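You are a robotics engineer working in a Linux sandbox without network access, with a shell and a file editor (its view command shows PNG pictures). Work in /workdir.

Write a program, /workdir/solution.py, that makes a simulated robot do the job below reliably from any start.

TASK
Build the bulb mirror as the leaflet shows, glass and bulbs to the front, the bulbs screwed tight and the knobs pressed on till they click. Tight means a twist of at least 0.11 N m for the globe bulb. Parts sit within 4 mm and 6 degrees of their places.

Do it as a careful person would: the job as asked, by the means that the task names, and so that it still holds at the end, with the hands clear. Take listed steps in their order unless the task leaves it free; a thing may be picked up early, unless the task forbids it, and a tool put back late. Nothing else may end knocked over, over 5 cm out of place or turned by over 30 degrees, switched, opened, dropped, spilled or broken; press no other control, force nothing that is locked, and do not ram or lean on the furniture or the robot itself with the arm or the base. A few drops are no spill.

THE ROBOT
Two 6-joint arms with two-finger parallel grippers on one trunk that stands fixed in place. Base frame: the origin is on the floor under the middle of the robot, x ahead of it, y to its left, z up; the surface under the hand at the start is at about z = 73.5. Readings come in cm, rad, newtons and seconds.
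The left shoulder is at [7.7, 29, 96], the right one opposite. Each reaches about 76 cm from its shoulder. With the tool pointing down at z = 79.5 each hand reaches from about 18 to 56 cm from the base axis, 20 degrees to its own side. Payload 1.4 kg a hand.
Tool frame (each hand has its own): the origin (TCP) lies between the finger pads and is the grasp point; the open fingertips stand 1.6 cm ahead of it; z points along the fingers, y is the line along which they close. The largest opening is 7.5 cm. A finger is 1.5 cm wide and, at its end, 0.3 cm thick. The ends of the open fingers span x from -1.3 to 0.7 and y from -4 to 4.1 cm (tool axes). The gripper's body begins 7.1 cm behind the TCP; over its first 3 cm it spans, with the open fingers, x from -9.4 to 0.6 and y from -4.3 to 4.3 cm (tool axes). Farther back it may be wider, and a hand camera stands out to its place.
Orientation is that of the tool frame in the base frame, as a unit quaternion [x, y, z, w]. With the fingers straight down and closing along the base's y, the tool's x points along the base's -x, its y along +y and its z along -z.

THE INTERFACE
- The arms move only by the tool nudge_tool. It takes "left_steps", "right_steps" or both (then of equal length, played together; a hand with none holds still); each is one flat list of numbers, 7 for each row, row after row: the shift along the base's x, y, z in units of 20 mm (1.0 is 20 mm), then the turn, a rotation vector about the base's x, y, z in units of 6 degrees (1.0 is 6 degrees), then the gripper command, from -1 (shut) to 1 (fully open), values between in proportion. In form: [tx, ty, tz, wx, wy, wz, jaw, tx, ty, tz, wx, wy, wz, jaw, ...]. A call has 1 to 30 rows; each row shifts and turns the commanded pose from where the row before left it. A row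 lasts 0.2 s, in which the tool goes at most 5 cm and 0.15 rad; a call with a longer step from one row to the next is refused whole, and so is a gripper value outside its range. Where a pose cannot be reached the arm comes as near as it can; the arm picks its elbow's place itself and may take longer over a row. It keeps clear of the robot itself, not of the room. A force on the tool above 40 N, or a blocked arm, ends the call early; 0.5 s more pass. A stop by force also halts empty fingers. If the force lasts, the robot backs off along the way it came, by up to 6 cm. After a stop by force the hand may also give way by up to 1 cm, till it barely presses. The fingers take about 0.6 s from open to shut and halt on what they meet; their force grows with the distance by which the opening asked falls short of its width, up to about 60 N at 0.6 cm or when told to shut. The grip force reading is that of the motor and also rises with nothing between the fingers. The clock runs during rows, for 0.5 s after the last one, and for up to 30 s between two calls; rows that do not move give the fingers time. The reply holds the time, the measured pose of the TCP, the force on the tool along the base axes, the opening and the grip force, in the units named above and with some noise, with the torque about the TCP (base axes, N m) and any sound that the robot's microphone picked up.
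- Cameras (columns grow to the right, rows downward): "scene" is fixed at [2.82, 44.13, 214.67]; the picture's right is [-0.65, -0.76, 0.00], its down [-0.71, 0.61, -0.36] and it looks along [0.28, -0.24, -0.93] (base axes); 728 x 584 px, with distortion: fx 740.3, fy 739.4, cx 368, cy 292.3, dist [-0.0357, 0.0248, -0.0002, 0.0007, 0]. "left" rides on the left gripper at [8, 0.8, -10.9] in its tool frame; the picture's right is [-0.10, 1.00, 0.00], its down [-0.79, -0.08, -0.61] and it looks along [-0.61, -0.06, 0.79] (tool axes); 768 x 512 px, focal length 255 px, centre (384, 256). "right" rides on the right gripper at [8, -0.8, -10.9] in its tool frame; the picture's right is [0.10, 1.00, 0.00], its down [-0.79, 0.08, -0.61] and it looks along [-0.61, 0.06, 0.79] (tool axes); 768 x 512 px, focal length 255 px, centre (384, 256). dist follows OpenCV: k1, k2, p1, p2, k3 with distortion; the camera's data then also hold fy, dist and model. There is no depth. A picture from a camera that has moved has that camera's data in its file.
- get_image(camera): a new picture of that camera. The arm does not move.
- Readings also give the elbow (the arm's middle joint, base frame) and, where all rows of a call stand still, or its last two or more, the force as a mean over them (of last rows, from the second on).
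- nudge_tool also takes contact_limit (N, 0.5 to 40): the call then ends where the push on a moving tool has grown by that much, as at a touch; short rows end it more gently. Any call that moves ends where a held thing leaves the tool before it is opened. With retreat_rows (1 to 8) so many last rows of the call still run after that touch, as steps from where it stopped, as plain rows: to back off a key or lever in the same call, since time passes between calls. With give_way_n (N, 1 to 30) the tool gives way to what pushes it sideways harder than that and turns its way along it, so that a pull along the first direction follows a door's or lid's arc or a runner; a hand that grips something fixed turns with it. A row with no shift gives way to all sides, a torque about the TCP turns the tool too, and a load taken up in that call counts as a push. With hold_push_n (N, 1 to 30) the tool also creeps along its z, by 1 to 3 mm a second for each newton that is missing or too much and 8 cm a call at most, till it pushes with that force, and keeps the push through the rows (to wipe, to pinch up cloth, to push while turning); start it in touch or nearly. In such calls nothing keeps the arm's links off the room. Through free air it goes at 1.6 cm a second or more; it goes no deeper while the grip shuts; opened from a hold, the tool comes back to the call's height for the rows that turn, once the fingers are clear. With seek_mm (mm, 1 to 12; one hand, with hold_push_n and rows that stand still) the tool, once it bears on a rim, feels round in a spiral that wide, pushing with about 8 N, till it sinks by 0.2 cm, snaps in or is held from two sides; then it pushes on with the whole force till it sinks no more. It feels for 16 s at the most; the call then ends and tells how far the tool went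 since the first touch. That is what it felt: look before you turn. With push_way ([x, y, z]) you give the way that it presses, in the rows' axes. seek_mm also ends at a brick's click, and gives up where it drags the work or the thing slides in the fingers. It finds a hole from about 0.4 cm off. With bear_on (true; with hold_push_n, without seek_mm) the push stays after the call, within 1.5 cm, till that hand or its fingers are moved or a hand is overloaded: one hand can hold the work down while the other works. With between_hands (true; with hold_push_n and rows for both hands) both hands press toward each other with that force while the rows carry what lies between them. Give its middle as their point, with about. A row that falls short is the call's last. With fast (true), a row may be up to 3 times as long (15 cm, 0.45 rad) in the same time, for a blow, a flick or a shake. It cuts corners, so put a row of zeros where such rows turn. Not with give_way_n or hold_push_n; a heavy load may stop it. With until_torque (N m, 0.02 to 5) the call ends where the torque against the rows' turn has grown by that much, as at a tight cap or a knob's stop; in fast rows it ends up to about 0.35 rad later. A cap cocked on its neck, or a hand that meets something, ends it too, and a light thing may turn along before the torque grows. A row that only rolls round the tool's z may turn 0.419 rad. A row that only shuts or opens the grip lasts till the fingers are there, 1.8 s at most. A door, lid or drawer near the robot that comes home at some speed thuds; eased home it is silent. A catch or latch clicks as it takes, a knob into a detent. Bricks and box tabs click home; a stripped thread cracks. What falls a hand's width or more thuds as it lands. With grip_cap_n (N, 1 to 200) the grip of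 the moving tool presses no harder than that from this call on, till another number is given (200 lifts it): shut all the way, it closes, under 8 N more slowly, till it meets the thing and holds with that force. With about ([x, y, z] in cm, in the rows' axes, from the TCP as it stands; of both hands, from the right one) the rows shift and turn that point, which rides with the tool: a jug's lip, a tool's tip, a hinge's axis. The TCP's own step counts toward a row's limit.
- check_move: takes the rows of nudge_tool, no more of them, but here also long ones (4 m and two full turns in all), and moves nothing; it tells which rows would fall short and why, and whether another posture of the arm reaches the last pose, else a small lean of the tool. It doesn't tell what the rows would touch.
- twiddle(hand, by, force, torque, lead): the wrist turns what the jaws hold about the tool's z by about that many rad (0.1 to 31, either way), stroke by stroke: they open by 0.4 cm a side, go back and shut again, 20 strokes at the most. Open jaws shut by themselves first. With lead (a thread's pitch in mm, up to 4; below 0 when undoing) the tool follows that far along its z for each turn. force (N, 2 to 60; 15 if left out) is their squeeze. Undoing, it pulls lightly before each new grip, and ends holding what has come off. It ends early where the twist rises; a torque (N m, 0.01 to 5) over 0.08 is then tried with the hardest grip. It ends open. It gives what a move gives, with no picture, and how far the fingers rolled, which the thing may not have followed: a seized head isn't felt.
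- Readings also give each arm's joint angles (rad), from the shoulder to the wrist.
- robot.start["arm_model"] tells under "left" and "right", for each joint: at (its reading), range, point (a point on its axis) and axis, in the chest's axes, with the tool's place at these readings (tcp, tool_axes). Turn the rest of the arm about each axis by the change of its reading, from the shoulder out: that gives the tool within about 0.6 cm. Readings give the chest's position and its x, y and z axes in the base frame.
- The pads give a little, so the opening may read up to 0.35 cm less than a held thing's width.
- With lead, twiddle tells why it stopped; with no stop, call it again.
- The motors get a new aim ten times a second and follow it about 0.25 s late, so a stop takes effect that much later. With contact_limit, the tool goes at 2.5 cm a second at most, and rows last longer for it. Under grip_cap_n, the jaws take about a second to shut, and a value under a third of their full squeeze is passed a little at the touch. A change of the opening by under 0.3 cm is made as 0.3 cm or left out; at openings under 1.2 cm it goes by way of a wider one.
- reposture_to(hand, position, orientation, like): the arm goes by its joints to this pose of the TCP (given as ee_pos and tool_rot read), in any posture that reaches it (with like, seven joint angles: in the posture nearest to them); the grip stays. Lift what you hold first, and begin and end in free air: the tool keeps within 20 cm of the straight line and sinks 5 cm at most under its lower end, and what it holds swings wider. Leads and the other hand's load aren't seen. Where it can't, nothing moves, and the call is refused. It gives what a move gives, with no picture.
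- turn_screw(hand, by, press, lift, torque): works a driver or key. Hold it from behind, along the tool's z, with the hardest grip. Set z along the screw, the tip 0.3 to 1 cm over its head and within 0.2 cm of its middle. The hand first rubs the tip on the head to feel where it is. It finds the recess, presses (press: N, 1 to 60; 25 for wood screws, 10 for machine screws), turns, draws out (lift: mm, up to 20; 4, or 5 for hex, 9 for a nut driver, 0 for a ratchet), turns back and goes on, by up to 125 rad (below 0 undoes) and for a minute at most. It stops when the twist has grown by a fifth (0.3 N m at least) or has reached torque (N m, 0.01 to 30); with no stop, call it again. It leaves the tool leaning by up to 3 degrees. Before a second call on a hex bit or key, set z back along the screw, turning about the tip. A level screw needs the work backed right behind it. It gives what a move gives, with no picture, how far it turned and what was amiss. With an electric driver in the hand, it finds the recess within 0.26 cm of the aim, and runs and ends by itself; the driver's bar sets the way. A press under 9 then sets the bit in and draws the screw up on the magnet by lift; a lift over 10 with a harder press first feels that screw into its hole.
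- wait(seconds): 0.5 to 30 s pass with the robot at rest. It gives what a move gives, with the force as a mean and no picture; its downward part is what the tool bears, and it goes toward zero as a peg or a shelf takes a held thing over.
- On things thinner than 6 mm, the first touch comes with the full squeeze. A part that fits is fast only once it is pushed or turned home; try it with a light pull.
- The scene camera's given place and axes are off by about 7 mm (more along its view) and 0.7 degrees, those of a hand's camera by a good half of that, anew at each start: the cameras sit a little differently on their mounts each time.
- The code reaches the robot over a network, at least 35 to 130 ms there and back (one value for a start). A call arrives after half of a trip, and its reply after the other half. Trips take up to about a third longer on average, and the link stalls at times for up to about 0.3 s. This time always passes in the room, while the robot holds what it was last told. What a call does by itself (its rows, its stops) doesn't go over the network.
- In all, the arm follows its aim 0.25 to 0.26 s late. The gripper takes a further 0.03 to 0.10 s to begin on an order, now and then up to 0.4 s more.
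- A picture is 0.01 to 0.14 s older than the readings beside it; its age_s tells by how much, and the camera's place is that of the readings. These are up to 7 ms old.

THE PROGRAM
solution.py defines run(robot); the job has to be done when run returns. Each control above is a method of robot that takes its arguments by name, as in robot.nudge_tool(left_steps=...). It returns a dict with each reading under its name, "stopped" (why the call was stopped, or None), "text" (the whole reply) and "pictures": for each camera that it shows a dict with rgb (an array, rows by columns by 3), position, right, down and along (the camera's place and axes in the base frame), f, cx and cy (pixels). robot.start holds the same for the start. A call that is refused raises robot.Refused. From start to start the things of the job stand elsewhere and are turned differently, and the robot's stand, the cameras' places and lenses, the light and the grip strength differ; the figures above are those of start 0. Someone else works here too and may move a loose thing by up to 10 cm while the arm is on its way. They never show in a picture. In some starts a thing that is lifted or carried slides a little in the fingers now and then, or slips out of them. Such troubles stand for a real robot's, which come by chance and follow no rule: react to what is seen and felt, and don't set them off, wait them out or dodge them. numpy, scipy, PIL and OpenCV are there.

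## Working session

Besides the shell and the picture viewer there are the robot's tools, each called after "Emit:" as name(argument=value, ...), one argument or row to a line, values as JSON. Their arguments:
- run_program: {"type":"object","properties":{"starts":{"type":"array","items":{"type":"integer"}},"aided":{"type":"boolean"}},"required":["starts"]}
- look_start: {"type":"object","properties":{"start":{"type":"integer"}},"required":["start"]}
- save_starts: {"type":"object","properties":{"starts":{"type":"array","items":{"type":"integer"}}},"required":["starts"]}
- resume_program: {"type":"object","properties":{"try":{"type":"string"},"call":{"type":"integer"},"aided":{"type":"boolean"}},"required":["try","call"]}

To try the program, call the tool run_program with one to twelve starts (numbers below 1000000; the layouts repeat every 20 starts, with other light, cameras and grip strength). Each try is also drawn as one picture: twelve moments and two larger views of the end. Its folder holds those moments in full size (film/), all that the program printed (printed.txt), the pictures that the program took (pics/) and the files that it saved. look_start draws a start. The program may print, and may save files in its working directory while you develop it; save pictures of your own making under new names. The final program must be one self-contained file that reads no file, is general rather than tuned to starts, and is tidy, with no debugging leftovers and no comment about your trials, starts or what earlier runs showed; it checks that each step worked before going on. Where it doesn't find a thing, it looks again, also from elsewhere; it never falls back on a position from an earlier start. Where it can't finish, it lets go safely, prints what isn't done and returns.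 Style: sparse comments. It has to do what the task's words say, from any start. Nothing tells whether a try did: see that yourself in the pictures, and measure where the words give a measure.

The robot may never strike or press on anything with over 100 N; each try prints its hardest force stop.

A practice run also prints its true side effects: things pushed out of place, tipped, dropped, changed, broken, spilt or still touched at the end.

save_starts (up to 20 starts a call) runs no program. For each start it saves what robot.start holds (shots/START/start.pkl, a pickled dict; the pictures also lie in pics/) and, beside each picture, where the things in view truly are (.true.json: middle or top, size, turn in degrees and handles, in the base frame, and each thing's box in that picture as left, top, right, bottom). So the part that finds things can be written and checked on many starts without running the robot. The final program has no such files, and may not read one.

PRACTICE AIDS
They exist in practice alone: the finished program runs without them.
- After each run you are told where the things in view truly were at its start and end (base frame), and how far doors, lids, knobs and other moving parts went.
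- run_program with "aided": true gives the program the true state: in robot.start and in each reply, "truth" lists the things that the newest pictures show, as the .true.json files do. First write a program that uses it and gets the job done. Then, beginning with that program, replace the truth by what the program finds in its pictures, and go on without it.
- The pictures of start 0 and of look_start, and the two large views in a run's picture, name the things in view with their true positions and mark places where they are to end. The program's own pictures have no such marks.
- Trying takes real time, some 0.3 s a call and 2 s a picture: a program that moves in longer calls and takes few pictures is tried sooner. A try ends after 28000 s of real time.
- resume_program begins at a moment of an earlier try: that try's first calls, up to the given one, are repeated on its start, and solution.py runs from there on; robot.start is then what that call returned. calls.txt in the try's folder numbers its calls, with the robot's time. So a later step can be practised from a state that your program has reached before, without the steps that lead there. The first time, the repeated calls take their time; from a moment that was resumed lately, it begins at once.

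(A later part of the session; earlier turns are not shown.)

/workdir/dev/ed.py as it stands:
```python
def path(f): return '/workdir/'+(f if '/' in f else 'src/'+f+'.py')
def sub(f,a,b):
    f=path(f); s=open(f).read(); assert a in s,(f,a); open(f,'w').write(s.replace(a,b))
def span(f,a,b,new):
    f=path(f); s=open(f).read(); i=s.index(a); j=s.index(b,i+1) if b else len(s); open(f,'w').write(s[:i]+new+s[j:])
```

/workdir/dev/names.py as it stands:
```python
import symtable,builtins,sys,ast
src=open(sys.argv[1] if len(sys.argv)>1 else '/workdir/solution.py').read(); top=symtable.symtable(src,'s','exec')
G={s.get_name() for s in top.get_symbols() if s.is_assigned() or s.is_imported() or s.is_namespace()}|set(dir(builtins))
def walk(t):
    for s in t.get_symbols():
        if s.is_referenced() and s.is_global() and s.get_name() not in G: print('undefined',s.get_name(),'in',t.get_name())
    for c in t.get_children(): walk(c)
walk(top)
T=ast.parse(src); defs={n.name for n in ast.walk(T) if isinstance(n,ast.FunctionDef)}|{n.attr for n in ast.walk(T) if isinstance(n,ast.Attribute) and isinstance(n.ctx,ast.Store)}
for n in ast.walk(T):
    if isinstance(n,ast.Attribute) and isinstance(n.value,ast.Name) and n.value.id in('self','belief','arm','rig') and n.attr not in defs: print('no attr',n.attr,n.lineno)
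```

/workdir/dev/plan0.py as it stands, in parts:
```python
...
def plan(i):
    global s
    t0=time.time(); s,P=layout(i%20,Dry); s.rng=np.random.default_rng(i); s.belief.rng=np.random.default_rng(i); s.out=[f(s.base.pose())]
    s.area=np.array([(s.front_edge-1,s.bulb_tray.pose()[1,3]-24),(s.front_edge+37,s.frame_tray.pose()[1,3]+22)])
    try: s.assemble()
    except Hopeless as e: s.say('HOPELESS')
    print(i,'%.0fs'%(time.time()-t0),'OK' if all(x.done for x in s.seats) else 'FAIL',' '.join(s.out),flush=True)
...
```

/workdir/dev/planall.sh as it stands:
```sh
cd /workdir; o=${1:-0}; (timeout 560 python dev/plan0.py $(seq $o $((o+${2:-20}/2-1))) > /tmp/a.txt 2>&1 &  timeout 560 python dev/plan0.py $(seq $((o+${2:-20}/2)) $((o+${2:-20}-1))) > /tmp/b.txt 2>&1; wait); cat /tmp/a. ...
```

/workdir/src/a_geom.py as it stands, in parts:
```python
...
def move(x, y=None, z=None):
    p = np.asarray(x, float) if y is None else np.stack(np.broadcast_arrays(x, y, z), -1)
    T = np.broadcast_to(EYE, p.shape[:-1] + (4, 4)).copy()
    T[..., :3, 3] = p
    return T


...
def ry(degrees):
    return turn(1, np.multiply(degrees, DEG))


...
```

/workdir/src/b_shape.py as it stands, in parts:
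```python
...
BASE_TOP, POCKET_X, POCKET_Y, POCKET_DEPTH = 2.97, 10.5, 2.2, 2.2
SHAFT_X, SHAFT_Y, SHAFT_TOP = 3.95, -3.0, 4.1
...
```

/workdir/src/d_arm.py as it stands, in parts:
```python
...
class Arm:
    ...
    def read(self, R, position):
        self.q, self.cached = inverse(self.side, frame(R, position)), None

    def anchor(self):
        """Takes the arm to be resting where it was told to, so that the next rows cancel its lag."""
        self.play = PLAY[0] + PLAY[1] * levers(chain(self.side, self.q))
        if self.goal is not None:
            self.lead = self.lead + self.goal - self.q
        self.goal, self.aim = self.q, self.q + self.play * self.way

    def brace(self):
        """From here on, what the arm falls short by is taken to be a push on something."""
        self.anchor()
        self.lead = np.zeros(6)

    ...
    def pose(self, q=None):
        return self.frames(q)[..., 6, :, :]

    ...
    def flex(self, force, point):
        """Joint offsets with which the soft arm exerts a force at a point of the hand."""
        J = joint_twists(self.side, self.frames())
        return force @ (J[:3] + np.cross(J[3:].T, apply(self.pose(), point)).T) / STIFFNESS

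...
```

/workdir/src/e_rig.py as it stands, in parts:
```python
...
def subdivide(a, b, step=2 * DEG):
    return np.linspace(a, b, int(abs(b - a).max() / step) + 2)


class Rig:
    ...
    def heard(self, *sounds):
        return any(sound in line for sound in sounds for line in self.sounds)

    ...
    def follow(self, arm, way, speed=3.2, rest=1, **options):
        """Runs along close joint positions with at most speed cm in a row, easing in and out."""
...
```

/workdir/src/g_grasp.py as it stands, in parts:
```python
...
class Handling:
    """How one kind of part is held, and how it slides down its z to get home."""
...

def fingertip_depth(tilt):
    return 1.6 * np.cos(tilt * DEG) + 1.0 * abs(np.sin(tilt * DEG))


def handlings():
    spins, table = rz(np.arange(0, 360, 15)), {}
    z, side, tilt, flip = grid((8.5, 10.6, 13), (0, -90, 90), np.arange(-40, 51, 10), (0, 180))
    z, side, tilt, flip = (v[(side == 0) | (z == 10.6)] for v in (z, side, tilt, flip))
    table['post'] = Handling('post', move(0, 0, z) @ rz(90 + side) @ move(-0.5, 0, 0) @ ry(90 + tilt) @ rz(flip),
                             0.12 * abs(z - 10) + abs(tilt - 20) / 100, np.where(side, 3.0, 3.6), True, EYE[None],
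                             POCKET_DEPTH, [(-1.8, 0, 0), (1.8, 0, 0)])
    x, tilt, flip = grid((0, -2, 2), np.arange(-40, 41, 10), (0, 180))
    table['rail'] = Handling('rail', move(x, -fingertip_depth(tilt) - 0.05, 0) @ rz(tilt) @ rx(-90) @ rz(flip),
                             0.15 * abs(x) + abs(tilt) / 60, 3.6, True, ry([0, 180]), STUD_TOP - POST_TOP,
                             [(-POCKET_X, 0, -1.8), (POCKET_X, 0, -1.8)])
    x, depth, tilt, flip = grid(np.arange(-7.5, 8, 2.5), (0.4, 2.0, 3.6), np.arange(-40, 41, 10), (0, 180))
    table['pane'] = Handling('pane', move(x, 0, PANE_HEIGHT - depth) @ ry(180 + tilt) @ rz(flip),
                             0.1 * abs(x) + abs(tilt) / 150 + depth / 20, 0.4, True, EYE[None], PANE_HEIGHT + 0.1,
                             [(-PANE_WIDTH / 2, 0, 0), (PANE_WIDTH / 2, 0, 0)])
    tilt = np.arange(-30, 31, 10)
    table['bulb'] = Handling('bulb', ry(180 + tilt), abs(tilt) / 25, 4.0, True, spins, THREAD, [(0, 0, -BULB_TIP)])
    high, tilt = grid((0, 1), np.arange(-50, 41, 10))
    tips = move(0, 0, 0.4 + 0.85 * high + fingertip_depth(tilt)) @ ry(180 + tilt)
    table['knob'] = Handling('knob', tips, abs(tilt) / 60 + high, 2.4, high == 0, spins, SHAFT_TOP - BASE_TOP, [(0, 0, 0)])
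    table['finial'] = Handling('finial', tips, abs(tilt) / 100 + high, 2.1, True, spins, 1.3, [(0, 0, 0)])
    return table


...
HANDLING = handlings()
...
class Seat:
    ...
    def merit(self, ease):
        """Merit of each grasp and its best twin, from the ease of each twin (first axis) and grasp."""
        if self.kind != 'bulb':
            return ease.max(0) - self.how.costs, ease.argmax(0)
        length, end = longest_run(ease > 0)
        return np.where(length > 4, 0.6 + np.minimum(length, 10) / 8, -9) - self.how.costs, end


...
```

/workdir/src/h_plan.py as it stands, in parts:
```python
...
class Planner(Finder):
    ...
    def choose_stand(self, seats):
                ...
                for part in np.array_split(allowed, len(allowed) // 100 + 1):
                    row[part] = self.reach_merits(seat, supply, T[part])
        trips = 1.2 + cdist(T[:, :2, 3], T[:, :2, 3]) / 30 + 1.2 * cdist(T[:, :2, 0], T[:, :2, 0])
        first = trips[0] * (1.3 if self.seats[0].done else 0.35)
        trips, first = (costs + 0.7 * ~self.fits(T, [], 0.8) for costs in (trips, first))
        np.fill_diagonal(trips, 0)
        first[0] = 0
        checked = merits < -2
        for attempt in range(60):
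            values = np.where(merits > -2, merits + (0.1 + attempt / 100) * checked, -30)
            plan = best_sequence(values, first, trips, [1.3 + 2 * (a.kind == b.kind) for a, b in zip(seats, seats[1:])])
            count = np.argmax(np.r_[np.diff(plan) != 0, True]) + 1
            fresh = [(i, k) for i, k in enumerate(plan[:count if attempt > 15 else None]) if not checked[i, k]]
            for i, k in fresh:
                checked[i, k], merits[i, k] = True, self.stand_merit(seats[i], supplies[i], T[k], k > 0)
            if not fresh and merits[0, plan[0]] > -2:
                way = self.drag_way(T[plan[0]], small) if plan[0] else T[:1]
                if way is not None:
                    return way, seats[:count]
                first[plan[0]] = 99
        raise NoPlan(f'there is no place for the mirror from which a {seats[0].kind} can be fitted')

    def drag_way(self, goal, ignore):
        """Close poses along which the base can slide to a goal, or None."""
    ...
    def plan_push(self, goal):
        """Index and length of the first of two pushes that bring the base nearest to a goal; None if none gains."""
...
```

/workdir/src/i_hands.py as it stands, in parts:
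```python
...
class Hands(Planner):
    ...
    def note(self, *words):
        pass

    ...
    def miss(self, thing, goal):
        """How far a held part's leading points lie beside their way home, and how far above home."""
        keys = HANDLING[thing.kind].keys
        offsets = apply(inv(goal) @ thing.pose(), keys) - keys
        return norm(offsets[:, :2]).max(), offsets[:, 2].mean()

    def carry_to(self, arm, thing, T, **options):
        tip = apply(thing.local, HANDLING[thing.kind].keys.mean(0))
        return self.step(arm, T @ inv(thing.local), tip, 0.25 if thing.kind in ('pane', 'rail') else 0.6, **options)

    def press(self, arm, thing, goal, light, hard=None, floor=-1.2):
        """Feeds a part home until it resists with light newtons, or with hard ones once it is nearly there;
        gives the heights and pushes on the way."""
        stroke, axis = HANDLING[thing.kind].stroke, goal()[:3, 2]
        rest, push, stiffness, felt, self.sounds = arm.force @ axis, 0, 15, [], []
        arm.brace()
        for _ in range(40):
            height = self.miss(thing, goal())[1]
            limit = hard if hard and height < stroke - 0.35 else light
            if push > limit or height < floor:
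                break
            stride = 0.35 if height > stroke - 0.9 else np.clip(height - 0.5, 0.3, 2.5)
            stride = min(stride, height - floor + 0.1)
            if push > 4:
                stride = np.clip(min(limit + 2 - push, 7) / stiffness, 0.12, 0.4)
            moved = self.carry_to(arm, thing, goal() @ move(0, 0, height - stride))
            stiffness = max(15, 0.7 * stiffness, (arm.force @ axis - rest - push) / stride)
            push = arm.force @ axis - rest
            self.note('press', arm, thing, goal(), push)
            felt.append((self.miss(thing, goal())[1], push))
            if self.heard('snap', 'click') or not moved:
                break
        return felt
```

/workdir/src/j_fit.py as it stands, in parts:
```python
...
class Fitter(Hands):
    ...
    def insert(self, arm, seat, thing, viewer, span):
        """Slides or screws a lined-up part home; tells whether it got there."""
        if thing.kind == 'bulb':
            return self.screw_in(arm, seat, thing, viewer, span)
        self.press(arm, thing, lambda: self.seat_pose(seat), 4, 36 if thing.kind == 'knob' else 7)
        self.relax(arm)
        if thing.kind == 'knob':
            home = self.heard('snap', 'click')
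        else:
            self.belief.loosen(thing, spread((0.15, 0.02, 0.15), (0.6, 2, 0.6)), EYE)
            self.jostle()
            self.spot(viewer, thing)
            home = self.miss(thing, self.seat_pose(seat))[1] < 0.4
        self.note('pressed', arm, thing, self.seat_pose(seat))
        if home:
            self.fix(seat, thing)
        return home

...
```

View /workdir/v/a.png

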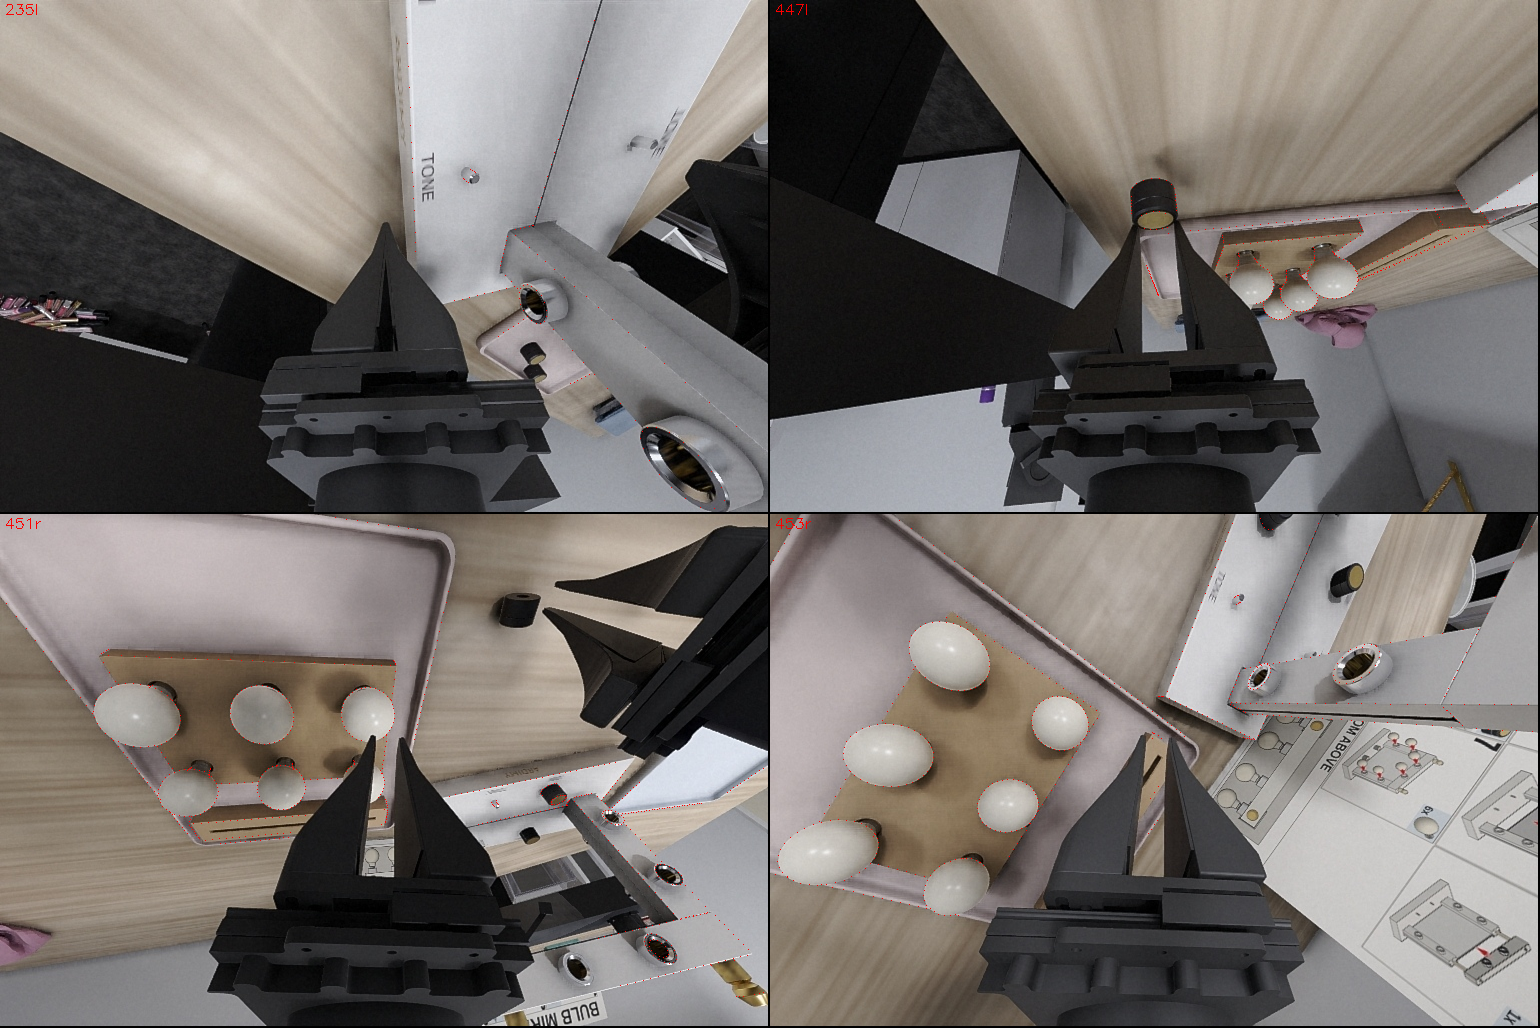

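```bash
cd /workdir; grep -l "left the tool" runs/*/printed.txt | tr '\n' ' '; grep -c "" /dev/null; grep -n "def knob_shape" -A22 src/b_shape.py; cat > dev/t.py <<'E'
exec(open('/workdir/dev/ed.py').read())
sub('g_grasp',"    tips = move(0, 0, 0.4 + 0.85 * high + fingertip_depth(tilt)) @ ry(180 + tilt)\n",
"    tips = move(0, 0, 0.4 + 0.65 * high + fingertip_depth(tilt, 0.8)) @ ry(180 + tilt) @ move(0.2, 0, -0.8)\n")
sub('g_grasp',"""def fingertip_depth(tilt):
    return 1.6 * np""","""def fingertip_depth(tilt, ahead=1.6):
    return ahead * np""")
span('i_hands',"        stroke, axis = HANDLING[thing.kind].stroke, goal()[:3, 2]",None,'''        stroke, axis = HANDLING[thing.kind].stroke, goal()[:3, 2]
        rest, push, felt, self.sounds = arm.force, 0, [], []
        arm.brace()
        for _ in range(40):
            height = self.miss(thing, goal())[1]
            limit = hard if hard and height < stroke - 0.35 else light
            if push > limit or height < floor or push > 3 and limit > 10 and self.bear_down(arm, thing, axis, rest, limit):
                break
            stride = 0.35 if height > stroke - 0.9 else np.clip(height - 0.5, 0.3, 2.5)
            stride = 0.25 if push > 4 else min(stride, height - floor + 0.1)
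            moved = self.carry_to(arm, thing, goal() @ move(0, 0, height - stride))
            push = (arm.force - rest) @ axis
            self.note('press', arm, thing, goal(), push)
            felt.append((self.miss(thing, goal())[1], push))
            if self.heard('snap', 'click') or not moved:
                break
        return felt

    def bear_down(self, arm, thing, axis, rest, limit):
        """Builds up a straight push on a part until it clicks; gives False if it only slid on."""
        start = thing.pose()[:3, 3]
        for _ in range(12):
            force = arm.force - rest
            change = 0.7 * (force - axis * (force @ axis)) - axis * 6
            arm.anchor()
            moved = self.follow(arm, subdivide(arm.q, arm.q + arm.flex(change, thing.local[:3, 3]))[1:], 0.7, rest=2)
            self.note('bear', (thing.pose()[:3, 3] - start).round(2), arm.force - rest)
            if self.heard('snap', 'click') or not moved or (arm.force - rest) @ axis > limit:
                break
        return True
''')
sub('i_hands',"""            if push > limit or height < floor or push > 3 and limit > 10 and self.bear_down(arm, thing, axis, rest, limit):
                break
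""","""            if push > 3 and limit > 10:
                self.bear_down(arm, thing, axis, rest, limit)
                break
            if push > limit or height < floor:
                break
""")
sub('i_hands',"until it clicks; gives False if it only slid on.","until it clicks.")
sub('i_hands',"""> limit:
                break
        return True
""","""> limit:
                break
""")
sub('j_fit',"36 if thing.kind == 'knob'","31 if thing.kind == 'knob'")
E
python dev/t.py; grep -h -B1 -A1 "heard: snap" runs/02[2-6]*/printed.txt | grep "^press" | awk '{print $NF}' | tr '\n' ' '; python dev/names.py; sh dev/planall.sh 20 20
```

```text
runs/022_start5/printed.txt runs/026_start32/printed.txt 0
158:def knob_shape():
159-    s = Shape()
160-    s.ring(move(0, 0, 1.82), 0.96)
161-    s.ring(EYE, 1.2, (1, 0), weight=0.5)
162-    s.cone(EYE, 1.2, 0, 1.2, 1.6)
163-    s.solid((-1.15, -1.15, 0), (1.15, 1.15, 1.8), 0.6)
164-    return s.finish()
165-
166-
167-def finial_shape():
168-    s = Shape()
169-    s.ring(EYE, 0.92, (1, 0), weight=0.5)
170-    s.cone(EYE, 0.92, 0, 0.92, 1.4)
171-    s.ring(move(0, 0, 2.5), 1.05, (1, 0.2), weight=0.7)
172-    s.ring(move(0, 0, 3.25), 0.58, weight=0.5, count=12)
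173-    s.solid((-1, -1, 0), (1, 1, 3.3), 0.7)
174-    return s.finish()
175-
176-
177-def tray_shape(with_bulbs):
178-    s = Shape()
179-    s.outline(move(0, 0, 1.55), 12.95, 15.95, 0.4, 2.5)
180-    s.solid((-13, -16, -1), (13, 16, TRAY_FLOOR))
11.4 17.1 14.7 19.3 10.0 14.5 17.7 22.2 18.3 22.1 16.6 14.8 15.7 19.7 19
26 20s FAIL (53,-3|-79) STAND(39,-10|-60)x6 dr21/21 trayl13/13 poL poL trayr19/19 paR trayr19/19 raL trayl13/13 fiR fiR STAND(39,-9|-59)x2 knR knR STAND(59,-4|-20)x6 pr26(55,0|-66) pl24(59,-3|-27) STAND(59,-4|-20)x6 TROUBLE[no hand can fit the bulb] STAND(59,-4|-20)x6 STAND(59,-4|-20)x6 TROUBLE[no hand can fit the bulb] STAND(59,-4|-20)x6 STAND(59,-4|-20)x6 TROUBLE[no hand can fit the bulb] STAND(59,-4|-20)x6 STAND(59,-4|-20)x6 TROUBLE[no hand can fit the bulb] STAND(59,-4|-20)x6 STAND(59,-4|-20)x6 TROUBLE[no hand can fit the bulb] STAND(59,-4|-20)x6 STAND(59,-4|-20)x6 TROUBLE[no hand can fit the bulb] HOPELESS
26 20s FAIL (53,-3|-79) STAND(39,-10|-60)x6 dr21/21 trayl13/13 poL poL trayr19/19 paR trayr19/19 raL trayl13/13 fiR fiR STAND(39,-9|-59)x2 knR knR STAND(59,-4|-20)x6 pr26(55,0|-66) pl24(59,-3|-27) STAND(59,-4|-20)x6 TROUBLE[no hand can fit the bulb] STAND(59,-4|-20)x6 STAND(59,-4|-20)x6 TROUBLE[no hand can fit the bulb] STAND(59,-4|-20)x6 STAND(59,-4|-20)x6 TROUBLE[no hand can fit the bulb] STAND(59,-4|-20)x6 STAND(59,-4|-20)x6 TROUBLE[no hand can fit the bulb] STAND(59,-4|-20)x6 STAND(59,-4|-20)x6 TROUBLE[no hand can fit the bulb] STAND(59,-4|-20)x6 STAND(59,-4|-20)x6 TROUBLE[no hand can fit the bulb] HOPELESS
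33 16s OK (42,-4|120) STAND(37,-7|-50)x3 relay dl61/63 dr4/4 STAND(39,-7|-50)x3 dr5/5 poL poL trayr5/5 paR STAND(49,-1|-10)x11 pr16(44,2|-40) pr17(49,-1|-10) raL fiR fiL knL relay knR buR105 buR105 buR150 buR120 buR150 buR150
```

```bash
cd /workdir; cat > dev/t.py <<'E'
exec(open('/workdir/dev/ed.py').read())
span('g_grasp',"    tips = move(0, 0, 0.4","    return table","""    tips = move(0, 0, 0.4 + fingertip_depth(tilt, 0.8)) @ ry(180 + tilt) @ move(0.2, 0, -0.8)
    table['knob'] = Handling('knob', move(0, 0, 0.4 * high) @ tips, abs(tilt) / 60 + high, 2.4, high == 0, spins,
                             SHAFT_TOP - BASE_TOP, [(0, 0, 0)])
    table['finial'] = Handling('finial', move(0, 0, 0.85 * high) @ tips, abs(tilt) / 100 + high, 2.1, True, spins,
                               1.3, [(0, 0, 0)])
""")
sub('g_grasp',"return np.where(length > 4, 0.6 + np.minimum(length, 10) / 8, -9) - self.how.costs, end","return np.interp(length, (4, 5, 7, 10), (-9, 0.3, 1.45, 1.85)) - self.how.costs, end")
sub('h_plan',"""                way = self.drag_way(T[plan[0]], small) if plan[0] else T[:1]
                if way is not None:
                    return way, seats[:count]
""","""                way = self.drag_way(T[plan[0]], small) if plan[0] else T[:1]
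                if way is not None and not (plan[0] and self.seats[0].done and self.plan_push(way[-1]) is None):
                    return way, seats[:count]
""")
sub('h_plan',"for attempt in range(60):\n            values","for attempt in range(90):\n            values")
E
python dev/t.py; sh dev/planall.sh 20 60
```

```text
54
32 43s FAIL (42,5|-116) STAND(43,2|-60)x6 TROUBLE[there is no free spot for the knob] STAND(43,2|-60)x6 TROUBLE[there is no free spot for the knob] STAND(43,2|-60)x6 TROUBLE[there is no free spot for the knob] STAND(43,2|-60)x6 TROUBLE[there is no free spot for the knob] STAND(43,2|-60)x6 TROUBLE[there is no free spot for the knob] STAND(43,2|-60)x6 TROUBLE[there is no free spot for the knob] HOPELESS
33 33s FAIL (42,-4|120) STAND(41,-7|-60)x6 TROUBLE[there is no free spot for the knob] STAND(41,-7|-60)x6 TROUBLE[there is no free spot for the knob] STAND(41,-7|-60)x6 TROUBLE[there is no free spot for the knob] STAND(41,-7|-60)x6 TROUBLE[there is no free spot for the knob] STAND(41,-7|-60)x6 TROUBLE[there is no free spot for the knob] STAND(41,-7|-60)x6 TROUBLE[there is no free spot for the knob] HOPELESS
52 41s FAIL (42,5|-116) STAND(43,2|-60)x6 TROUBLE[there is no free spot for the knob] STAND(43,2|-60)x6 TROUBLE[there is no free spot for the knob] STAND(43,2|-60)x6 TROUBLE[there is no free spot for the knob] STAND(43,2|-60)x6 TROUBLE[there is no free spot for the knob] STAND(43,2|-60)x6 TROUBLE[there is no free spot for the knob] STAND(43,2|-60)x6 TROUBLE[there is no free spot for the knob] HOPELESS
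53 38s FAIL (42,-4|120) STAND(41,-7|-60)x6 TROUBLE[there is no free spot for the knob] STAND(41,-7|-60)x6 TROUBLE[there is no free spot for the knob] STAND(41,-7|-60)x6 relay TROUBLE[there is no free spot for the knob] STAND(41,-7|-60)x6 TROUBLE[there is no free spot for the knob] STAND(41,-7|-60)x6 relay TROUBLE[there is no free spot for the knob] STAND(41,-7|-60)x6 TROUBLE[there is no free spot for the knob] HOPELESS
72 40s FAIL (42,5|-116) STAND(43,2|-60)x6 TROUBLE[there is no free spot for the knob] STAND(43,2|-60)x6 TROUBLE[there is no free spot for the knob] STAND(43,2|-60)x6 TROUBLE[there is no free spot for the knob] STAND(43,2|-60)x6 TROUBLE[there is no free spot for the knob] STAND(43,2|-60)x6 TROUBLE[there is no free spot for the knob] STAND(43,2|-60)x6 TROUBLE[there is no free spot for the knob] HOPELESS
73 37s FAIL (42,-4|120) STAND(41,-7|-60)x6 TROUBLE[there is no free spot for the knob] STAND(41,-7|-60)x6 TROUBLE[there is no free spot for the knob] STAND(41,-7|-60)x6 TROUBLE[there is no free spot for the knob] STAND(41,-7|-60)x6 relay TROUBLE[there is no free spot for the knob] STAND(41,-7|-60)x6 TROUBLE[there is no free spot for the knob] STAND(41,-7|-60)x6 TROUBLE[there is no free spot for the knob] HOPELESS
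32 43s FAIL (42,5|-116) STAND(43,2|-60)x6 TROUBLE[there is no free spot for the knob] STAND(43,2|-60)x6 TROUBLE[there is no free spot for the knob] STAND(43,2|-60)x6 TROUBLE[there is no free spot for the knob] STAND(43,2|-60)x6 TROUBLE[there is no free spot for the knob] STAND(43,2|-60)x6 TROUBLE[there is no free spot for the knob] STAND(43,2|-60)x6 TROUBLE[there is no free spot for the knob] HOPELESS
33 33s FAIL (42,-4|120) STAND(41,-7|-60)x6 TROUBLE[there is no free spot for the knob] STAND(41,-7|-60)x6 TROUBLE[there is no free spot for the knob] STAND(41,-7|-60)x6 TROUBLE[there is no free spot for the knob] STAND(41,-7|-60)x6 TROUBLE[there is no free spot for the knob] STAND(41,-7|-60)x6 TROUBLE[there is no free spot for the knob] STAND(41,-7|-60)x6 TROUBLE[there is no free spot for the knob] HOPELESS
52 41s FAIL (42,5|-116) STAND(43,2|-60)x6 TROUBLE[there is no free spot for the knob] STAND(43,2|-60)x6 TROUBLE[there is no free spot for the knob] STAND(43,2|-60)x6 TROUBLE[there is no free spot for the knob] STAND(43,2|-60)x6 TROUBLE[there is no free spot for the knob] STAND(43,2|-60)x6 TROUBLE[there is no free spot for the knob] STAND(43,2|-60)x6 TROUBLE[there is no free spot for the knob] HOPELESS
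53 38s FAIL (42,-4|120) STAND(41,-7|-60)x6 TROUBLE[there is no free spot for the knob] STAND(41,-7|-60)x6 TROUBLE[there is no free spot for the knob] STAND(41,-7|-60)x6 relay TROUBLE[there is no free spot for the knob] STAND(41,-7|-60)x6 TROUBLE[there is no free spot for the knob] STAND(41,-7|-60)x6 relay TROUBLE[there is no free spot for the knob] STAND(41,-7|-60)x6 TROUBLE[there is no free spot for the knob] HOPELESS
72 40s FAIL (42,5|-116) STAND(43,2|-60)x6 TROUBLE[there is no free spot for the knob] STAND(43,2|-60)x6 TROUBLE[there is no free spot for the knob] STAND(43,2|-60)x6 TROUBLE[there is no free spot for the knob] STAND(43,2|-60)x6 TROUBLE[there is no free spot for the knob] STAND(43,2|-60)x6 TROUBLE[there is no free spot for the knob] STAND(43,2|-60)x6 TROUBLE[there is no free spot for the knob] HOPELESS
73 37s FAIL (42,-4|120) STAND(41,-7|-60)x6 TROUBLE[there is no free spot for the knob] STAND(41,-7|-60)x6 TROUBLE[there is no free spot for the knob] STAND(41,-7|-60)x6 TROUBLE[there is no free spot for the knob] STAND(41,-7|-60)x6 relay TROUBLE[there is no free spot for the knob] STAND(41,-7|-60)x6 TROUBLE[there is no free spot for the knob] STAND(41,-7|-60)x6 TROUBLE[there is no free spot for the knob] HOPELESS
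```

```bash
cd /workdir; wc -l src/*.py; cat src/k_build.py
```

```text
   200 src/a_geom.py
   225 src/b_shape.py
   331 src/c_see.py
   112 src/d_arm.py
   285 src/e_rig.py
   169 src/f_find.py
   209 src/g_grasp.py
   303 src/h_plan.py
   374 src/i_hands.py
   266 src/j_fit.py
   278 src/k_build.py
  2752 total


# ---------------------------------------------------------------- the job

OVERVIEWS = [(29, 36, 103, 5, 12, 0), (30, 12, 102, -25, 12, 0), (34, 24, 103, -10, 24, 0), (38, 14, 98, -25, 6, -45),
             (33, 46, 98, 20, 5, -30), (26, 28, 99, 0, 5, 0), (36, 40, 102, 10, 24, 20)]


class Builder(Fitter):
    """Works through the leaflet."""

    def __init__(self, robot):
        super().__init__(robot)
        self.served, self.bumps = [], 0

    def overview(self):
        """Finds the trays and the base from high above."""
        large = [self.bulb_tray, self.base, self.frame_tray]
        self.hazards = [fixed_box((17, -100, 0), (150, 100, TABLE + 17.5)), fixed_box((55, -100, 0), (150, 100, 140))]
        for arm in self.belief.arms:
            self.look_at_fingers(View(arm, self.robot.start['pictures'][arm.name]['rgb']))
            self.park(arm)
        for k, (x, y, z, yaw, pitch, roll) in enumerate(OVERVIEWS):
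            for arm in self.belief.arms:
                self.travel(arm, tool((x, y * arm.side + 4, z), yaw * arm.side, pitch, roll * arm.side))
                view = self.picture(arm)
                self.look_at_fingers(view)
                self.belief.observe(view)
                for thing in large:
                    if not thing.known and self.find(view, thing) and thing is self.bulb_tray:
                        self.unpack(view)
                self.note('overview', view)
            self.belief.soften(0.15)
            if k and all(thing.known for thing in large):
                self.hazards = []
                return
        raise Failed(f'the {next(thing.kind for thing in large if not thing.known)} is nowhere to be seen')

    def unpack(self, view):
        """The bulbs and the pane come in holders on their tray."""
        self.belief.put(self.belief.add('pane'), self.bulb_tray, PANE_SLOT, spread((0.25, 0.1, 0.05), (0.7, 0.2, 0.3)))
        for nest in NESTS:
            bulb = self.belief.add('bulb')
            self.belief.put(bulb, self.bulb_tray, nest, spread(0.08, (1.5, 1.5, 0)), nest @ PIVOT)
        self.belief.observe(view, self.group(self.bulb_tray))

    def survey(self):
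        """Finds all parts. The arms keep to the strip of table that the trays take up."""
        self.overview()
        (x, right, _), left = self.bulb_tray.pose()[:3, 3], self.frame_tray.pose()[1, 3]
        self.front_edge, self.middle = x - 17, (left + right) / 2
        self.area = np.array([(x - 18, right - 24), (x + 20, left + 22)])
        self.room = np.array([TABLE_BOX, fixed_box((0, -100, 0), (30, 100, 30), move(x + 20.5, 0, TABLE) @ ry(30)),
                              fixed_box((x + 28, -100, 105), (150, 100, 140))])
        for tray, kinds, spot in ((self.frame_tray, ('rail', 'post', 'post'), (0, 0, 0)),
                                  (self.frame_tray, ('finial', 'finial'), (6, -10, 0)),
                                  (self.bulb_tray, ('knob', 'knob'), (0, -9, 0))):
            wanted = [self.belief.add(kind) for kind in kinds]
            for thing in wanted:
                thing.origin = tray.pose() @ move(spot)
            self.seek(wanted, wanted[0].origin[:3, 3], 30)
        for arm in self.belief.arms:
            self.look_over(arm, self.base, (22, 32))

    def seek(self, wanted, near, radius, height=6):
        """Searches the table for things, outward from a place and from ever new viewpoints."""
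        cells = np.stack(grid(*[np.arange(a + 2, b, 3) for a, b in self.area.T], [TABLE + 3.5]), 1)
        reach = 8 if wanted[0].kind in SMALL else 13 if wanted[0].kind in HANDLING else 20
        need = np.exp(-norm(cells[:, :2] - near[:2]) / 10)
        self.hazards = [fixed_box((-radius, -radius, 0), (radius, radius, height), move(*near[:2], TABLE))]
        try:
            for _ in range(12):
                target = cells[need.argmax()] if reach < 15 else near + self.belief.rng.normal(0, (3, 3, 0))
                arm = min(self.free_arms(), key=lambda a: norm(a.shoulder[:3, 3] - target) + self.belief.rng.normal(0, 4))
                self.watch(arm, cells[norm(cells - target) < reach], near=(14 + reach, 22 + reach), rate=lambda u: 2 * u[:, 2])
                view = self.look(arm)
                for thing in wanted:
                    if not thing.known and not self.find(view, thing):
                        break
                else:
                    return True
                uv, depth = project(view.arm.camera(), cells)
                need[(sample(view.mask, uv) == 0) & (depth > 0) & (depth < 35)] *= 0.3
                need[norm(cells - target) < 5] *= 0.5
            return False
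        finally:
            self.hazards = []

    def back_off(self):
        """Opens the empty hands and draws them out of tight places."""
        for arm in self.free_arms():
            if arm.jaw < -0.9:
                self.grip(arm, arm.gap + 1.2)
            self.step_clear(arm, 2)

    def refind(self, thing, looks):
        """Looks for a thing where it was, then all round that place."""
        place, tall = thing.pose()[:3, 3], thing is self.base and self.seats[0].done
        arms = sorted(self.free_arms(), key=lambda arm: norm(arm.shoulder[:3, 3] - place))
        near = (16, 28) if thing.kind in HANDLING else (26, 36)
        if thing.known and any(self.look_over(arms[k % len(arms)], thing, near) for k in range(looks)):
            return True
        thing.known = False
        if thing.kind in PATTERNS and self.seek([thing], place, *(22, 25) if tall else (14, 6)):
            return True
        if thing.kind not in HANDLING:
            thing.known, self.hazards = True, [fixed_box((-22, -22, 0), (22, 22, 25), move(*place[:2], TABLE))]
            raise Hopeless(f'the {thing.kind} cannot be found')
        return False

    def recover(self, thing, dropped):
        """Finds a thing again that was moved or has fallen."""
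        seat = next((seat for seat in self.seats if seat.thing is thing), None)
        thing.known = not dropped
        self.back_off()
        if isinstance(thing.parent, Thing):
            self.refind(thing.parent, 1)
        found = self.refind(thing, 1 + bool(seat) + (thing.kind not in PATTERNS))
        if seat and not (found and thing.parent is self.base and seat.done and self.in_seat(self.view, seat)):
            seat.done, seat.thing = False, None
            if found and thing.parent:
                self.belief.put(thing, None, thing.pose(), spread(0.1, 1))
        if not found:
            raise Failed(f'the {thing.kind} cannot be found')

    def move_tray(self, tray, goal):
        """Slides a tray straight along its length, with all that lies on it."""
        self.homes.setdefault(tray, tray.pose())
        for _ in range(2):
            start = level(tray.pose())
            shift = apply(inv(start), goal[:3, 3])[1]
            if abs(shift) > 1.0:
                self.load_trays()
                self.drag(tray, start @ move(0, np.linspace(0, shift, int(abs(shift) / 0.6) + 2), 0))

    def restore(self, tray):
        self.persist(lambda: self.move_tray(tray, self.homes[tray]), lambda: self.offset(tray) < 2.8, 3)

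    def relocate(self, seat):
        """Moves the base to where the hands can work on it, clearing small parts out of its way."""
        way, served = self.choose_stand([s for s in self.seats[self.seats.index(seat):] if not s.done])
        self.note('stand', way[-1][:2, 3], heading(way[-1][:3, 1]), len(served))
        swept = [self.base.boxes(T) for T in way] + [padded(self.mirror_boxes(way[-1], self.seats[:4]), 1.5)]
        for thing in self.loose('knob', 'finial') * (len(way) > 1):
            later = max(rate_picks(self, arm, thing, None, self.mirror(), swept[-1:]).max() for arm in self.belief.arms)
            if later < 0 or room_for(thing.pose(), thing.shape.probes, np.vstack(swept[:-1])) < 0.8:
                arm = max(self.free_arms(), key=lambda a: (rate_picks(self, a, thing) - HANDLING[thing.kind].costs).max())
                self.relay(arm, thing, avoid=swept)
        for slack in (0.3, 1.0, 1.2, 1.5, 2.0, 2.0) * (len(way) > 1):
            if self.seats[0].done:
                push = self.plan_push(way[-1])
                if push is None:
                    break
                self.shove(*push)
            elif norm(planar(inv(self.base.pose()) @ way[-1])) > 1.3 * slack:
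                rest = self.drag_way(way[-1], [])
                if rest is None:
                    break
                self.drag(self.base, rest)
        self.served = served

    def fill(self, seat):
        """Does one step of the leaflet, from whatever state the last attempt has left."""
        for arm in self.belief.arms:
            if self.held(arm):
                try:
                    return self.fit(arm, seat, self.held(arm))
                except NoPlan:
                    self.put_back(arm)
        if not self.loose(seat.kind):
            thing = next((t for t in self.belief.things if t.kind == seat.kind and not t.known), None)
            if thing is None or thing.kind not in PATTERNS or not self.seek([thing], thing.origin[:3, 3], 14):
                raise Missing(f'a {seat.kind} is missing')
        self.load_trays()
        choice = self.choose_part(seat) if seat in self.served else None
        for _ in range(2):
            if choice is None:
                self.relocate(seat)
                choice = self.choose_part(seat)
        if choice is None:
            raise NoPlan(f'no hand can fit the {seat.kind}')
        thing, arm, merit = choice
        seat.tried.append((thing, arm))
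        self.note('seat', self.seats.index(seat), seat.kind, arm.name)
        if pull := self.tray_pull(thing, arm, merit):
            self.move_tray(thing.parent, thing.parent.pose() @ move(0, -pull, 0))
        self.fetch(arm, thing, merit)
        self.note('fetched')
        self.fit(arm, seat, thing)

    def put_back(self, arm):
        """Lays a held part down where it came from, or on a free spot."""
        thing, rng = self.held(arm), self.belief.rng
        how, poses = HANDLING[thing.kind], [thing.origin]
        if thing.kind not in ('pane', 'bulb'):
            spots = np.c_[rng.uniform(self.area[0] + 4, self.area[1] - 4, (300, 2)), np.zeros(300)]
            spots[:, 2] = self.floor_at(spots)
            poses += list(move(spots) @ rz(rng.uniform(0, 360, 300)) @ PATTERNS[thing.kind][0].rests[0])
        boxes = self.obstacles(arm, other_arm=False)
        free = room_for(move(Z * 0.5) @ np.array(poses), thing.shape.probes, boxes) > 0.3
        poses = (np.array(poses)[free | (np.arange(len(poses)) == 0)][:, None] @ how.twins).reshape(-1, 4, 4)
        T = poses @ inv(thing.local)
        ease = comfort(self, arm, stack(T, move(Z * 2.5) @ T, T @ move(0, 0, -3.5)), boxes, arm.gap + 1.2)
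        if ease.max() < 0:
            raise NoPlan(f'there is no place to put the {thing.kind} down')
        self.put_down(arm, thing, poses[(ease > 0).argmax()])

    def persist(self, task, done, tries=7):
        """Repeats a task, dealing with what went wrong, until it is done."""
        lost = None
        for _ in range(tries):
            try:
                if lost:
                    thing, dropped, lost = lost.thing, lost.dropped, None
                    self.recover(thing, dropped)
                if not done():
                    task()
            except Lost as trouble:
                lost = trouble
                self.note('trouble', trouble)
            except Bumped as trouble:
                lost, self.bumps = Lost(self.base), self.bumps + 1
                self.note('trouble', trouble)
                if self.bumps > 2:
                    raise Hopeless('the arms keep meeting things') from trouble
            except Missing as trouble:
                self.note('trouble', trouble)
                return False
            except Failed as trouble:
                self.note('trouble', trouble)
                self.back_off()
            if done() and not lost:
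                return True
        return False

    def inspect(self):
        """Looks the finished mirror over; raises Lost for a part that isn't in its place."""
        unseen = [seat for seat in self.seats if seat.done]
        for k in range(6):
            if k > 1 and not unseen:
                return
            arm = self.belief.arms[k % 2]
            points = [apply(self.seat_pose(s), Z * (1 if s.kind in SMALL else 2)) for s in unseen or self.seats]
            front = -self.base.pose()[:3, 1]
            self.watch(arm, np.array(points) + 2.5 * front, near=(22, 32), rate=lambda u: u @ front)
            view = self.look(arm)
            unseen = [seat for seat in unseen if not self.in_seat(view, seat)]
        if unseen:
            raise Lost(unseen[0].thing)

    def build(self):
        self.survey()
        self.note('surveyed')
        self.assemble()

    def assemble(self):
        for _ in range(2):
            for seat in self.seats:
                if not self.persist(lambda: self.fill(seat), lambda: seat.done) and seat.kind not in SMALL:
                    return
                if seat.kind in ('pane', 'rail'):
                    self.restore(self.bulb_tray if seat.kind == 'pane' else self.frame_tray)
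                self.note('done')
            self.persist(self.inspect, lambda: False, 1)
            if all(seat.done for seat in self.seats):
                return

    def stand_down(self):
        """Puts down what is held and takes the hands clear."""
        for arm in self.belief.arms:
            self.persist(lambda: self.put_back(arm), lambda: not self.held(arm), 2)
        for tray in self.trays:
            self.restore(tray)
        for arm in self.free_arms():
            try:
                self.park(arm)
            except Failed:
                self.back_off()
```

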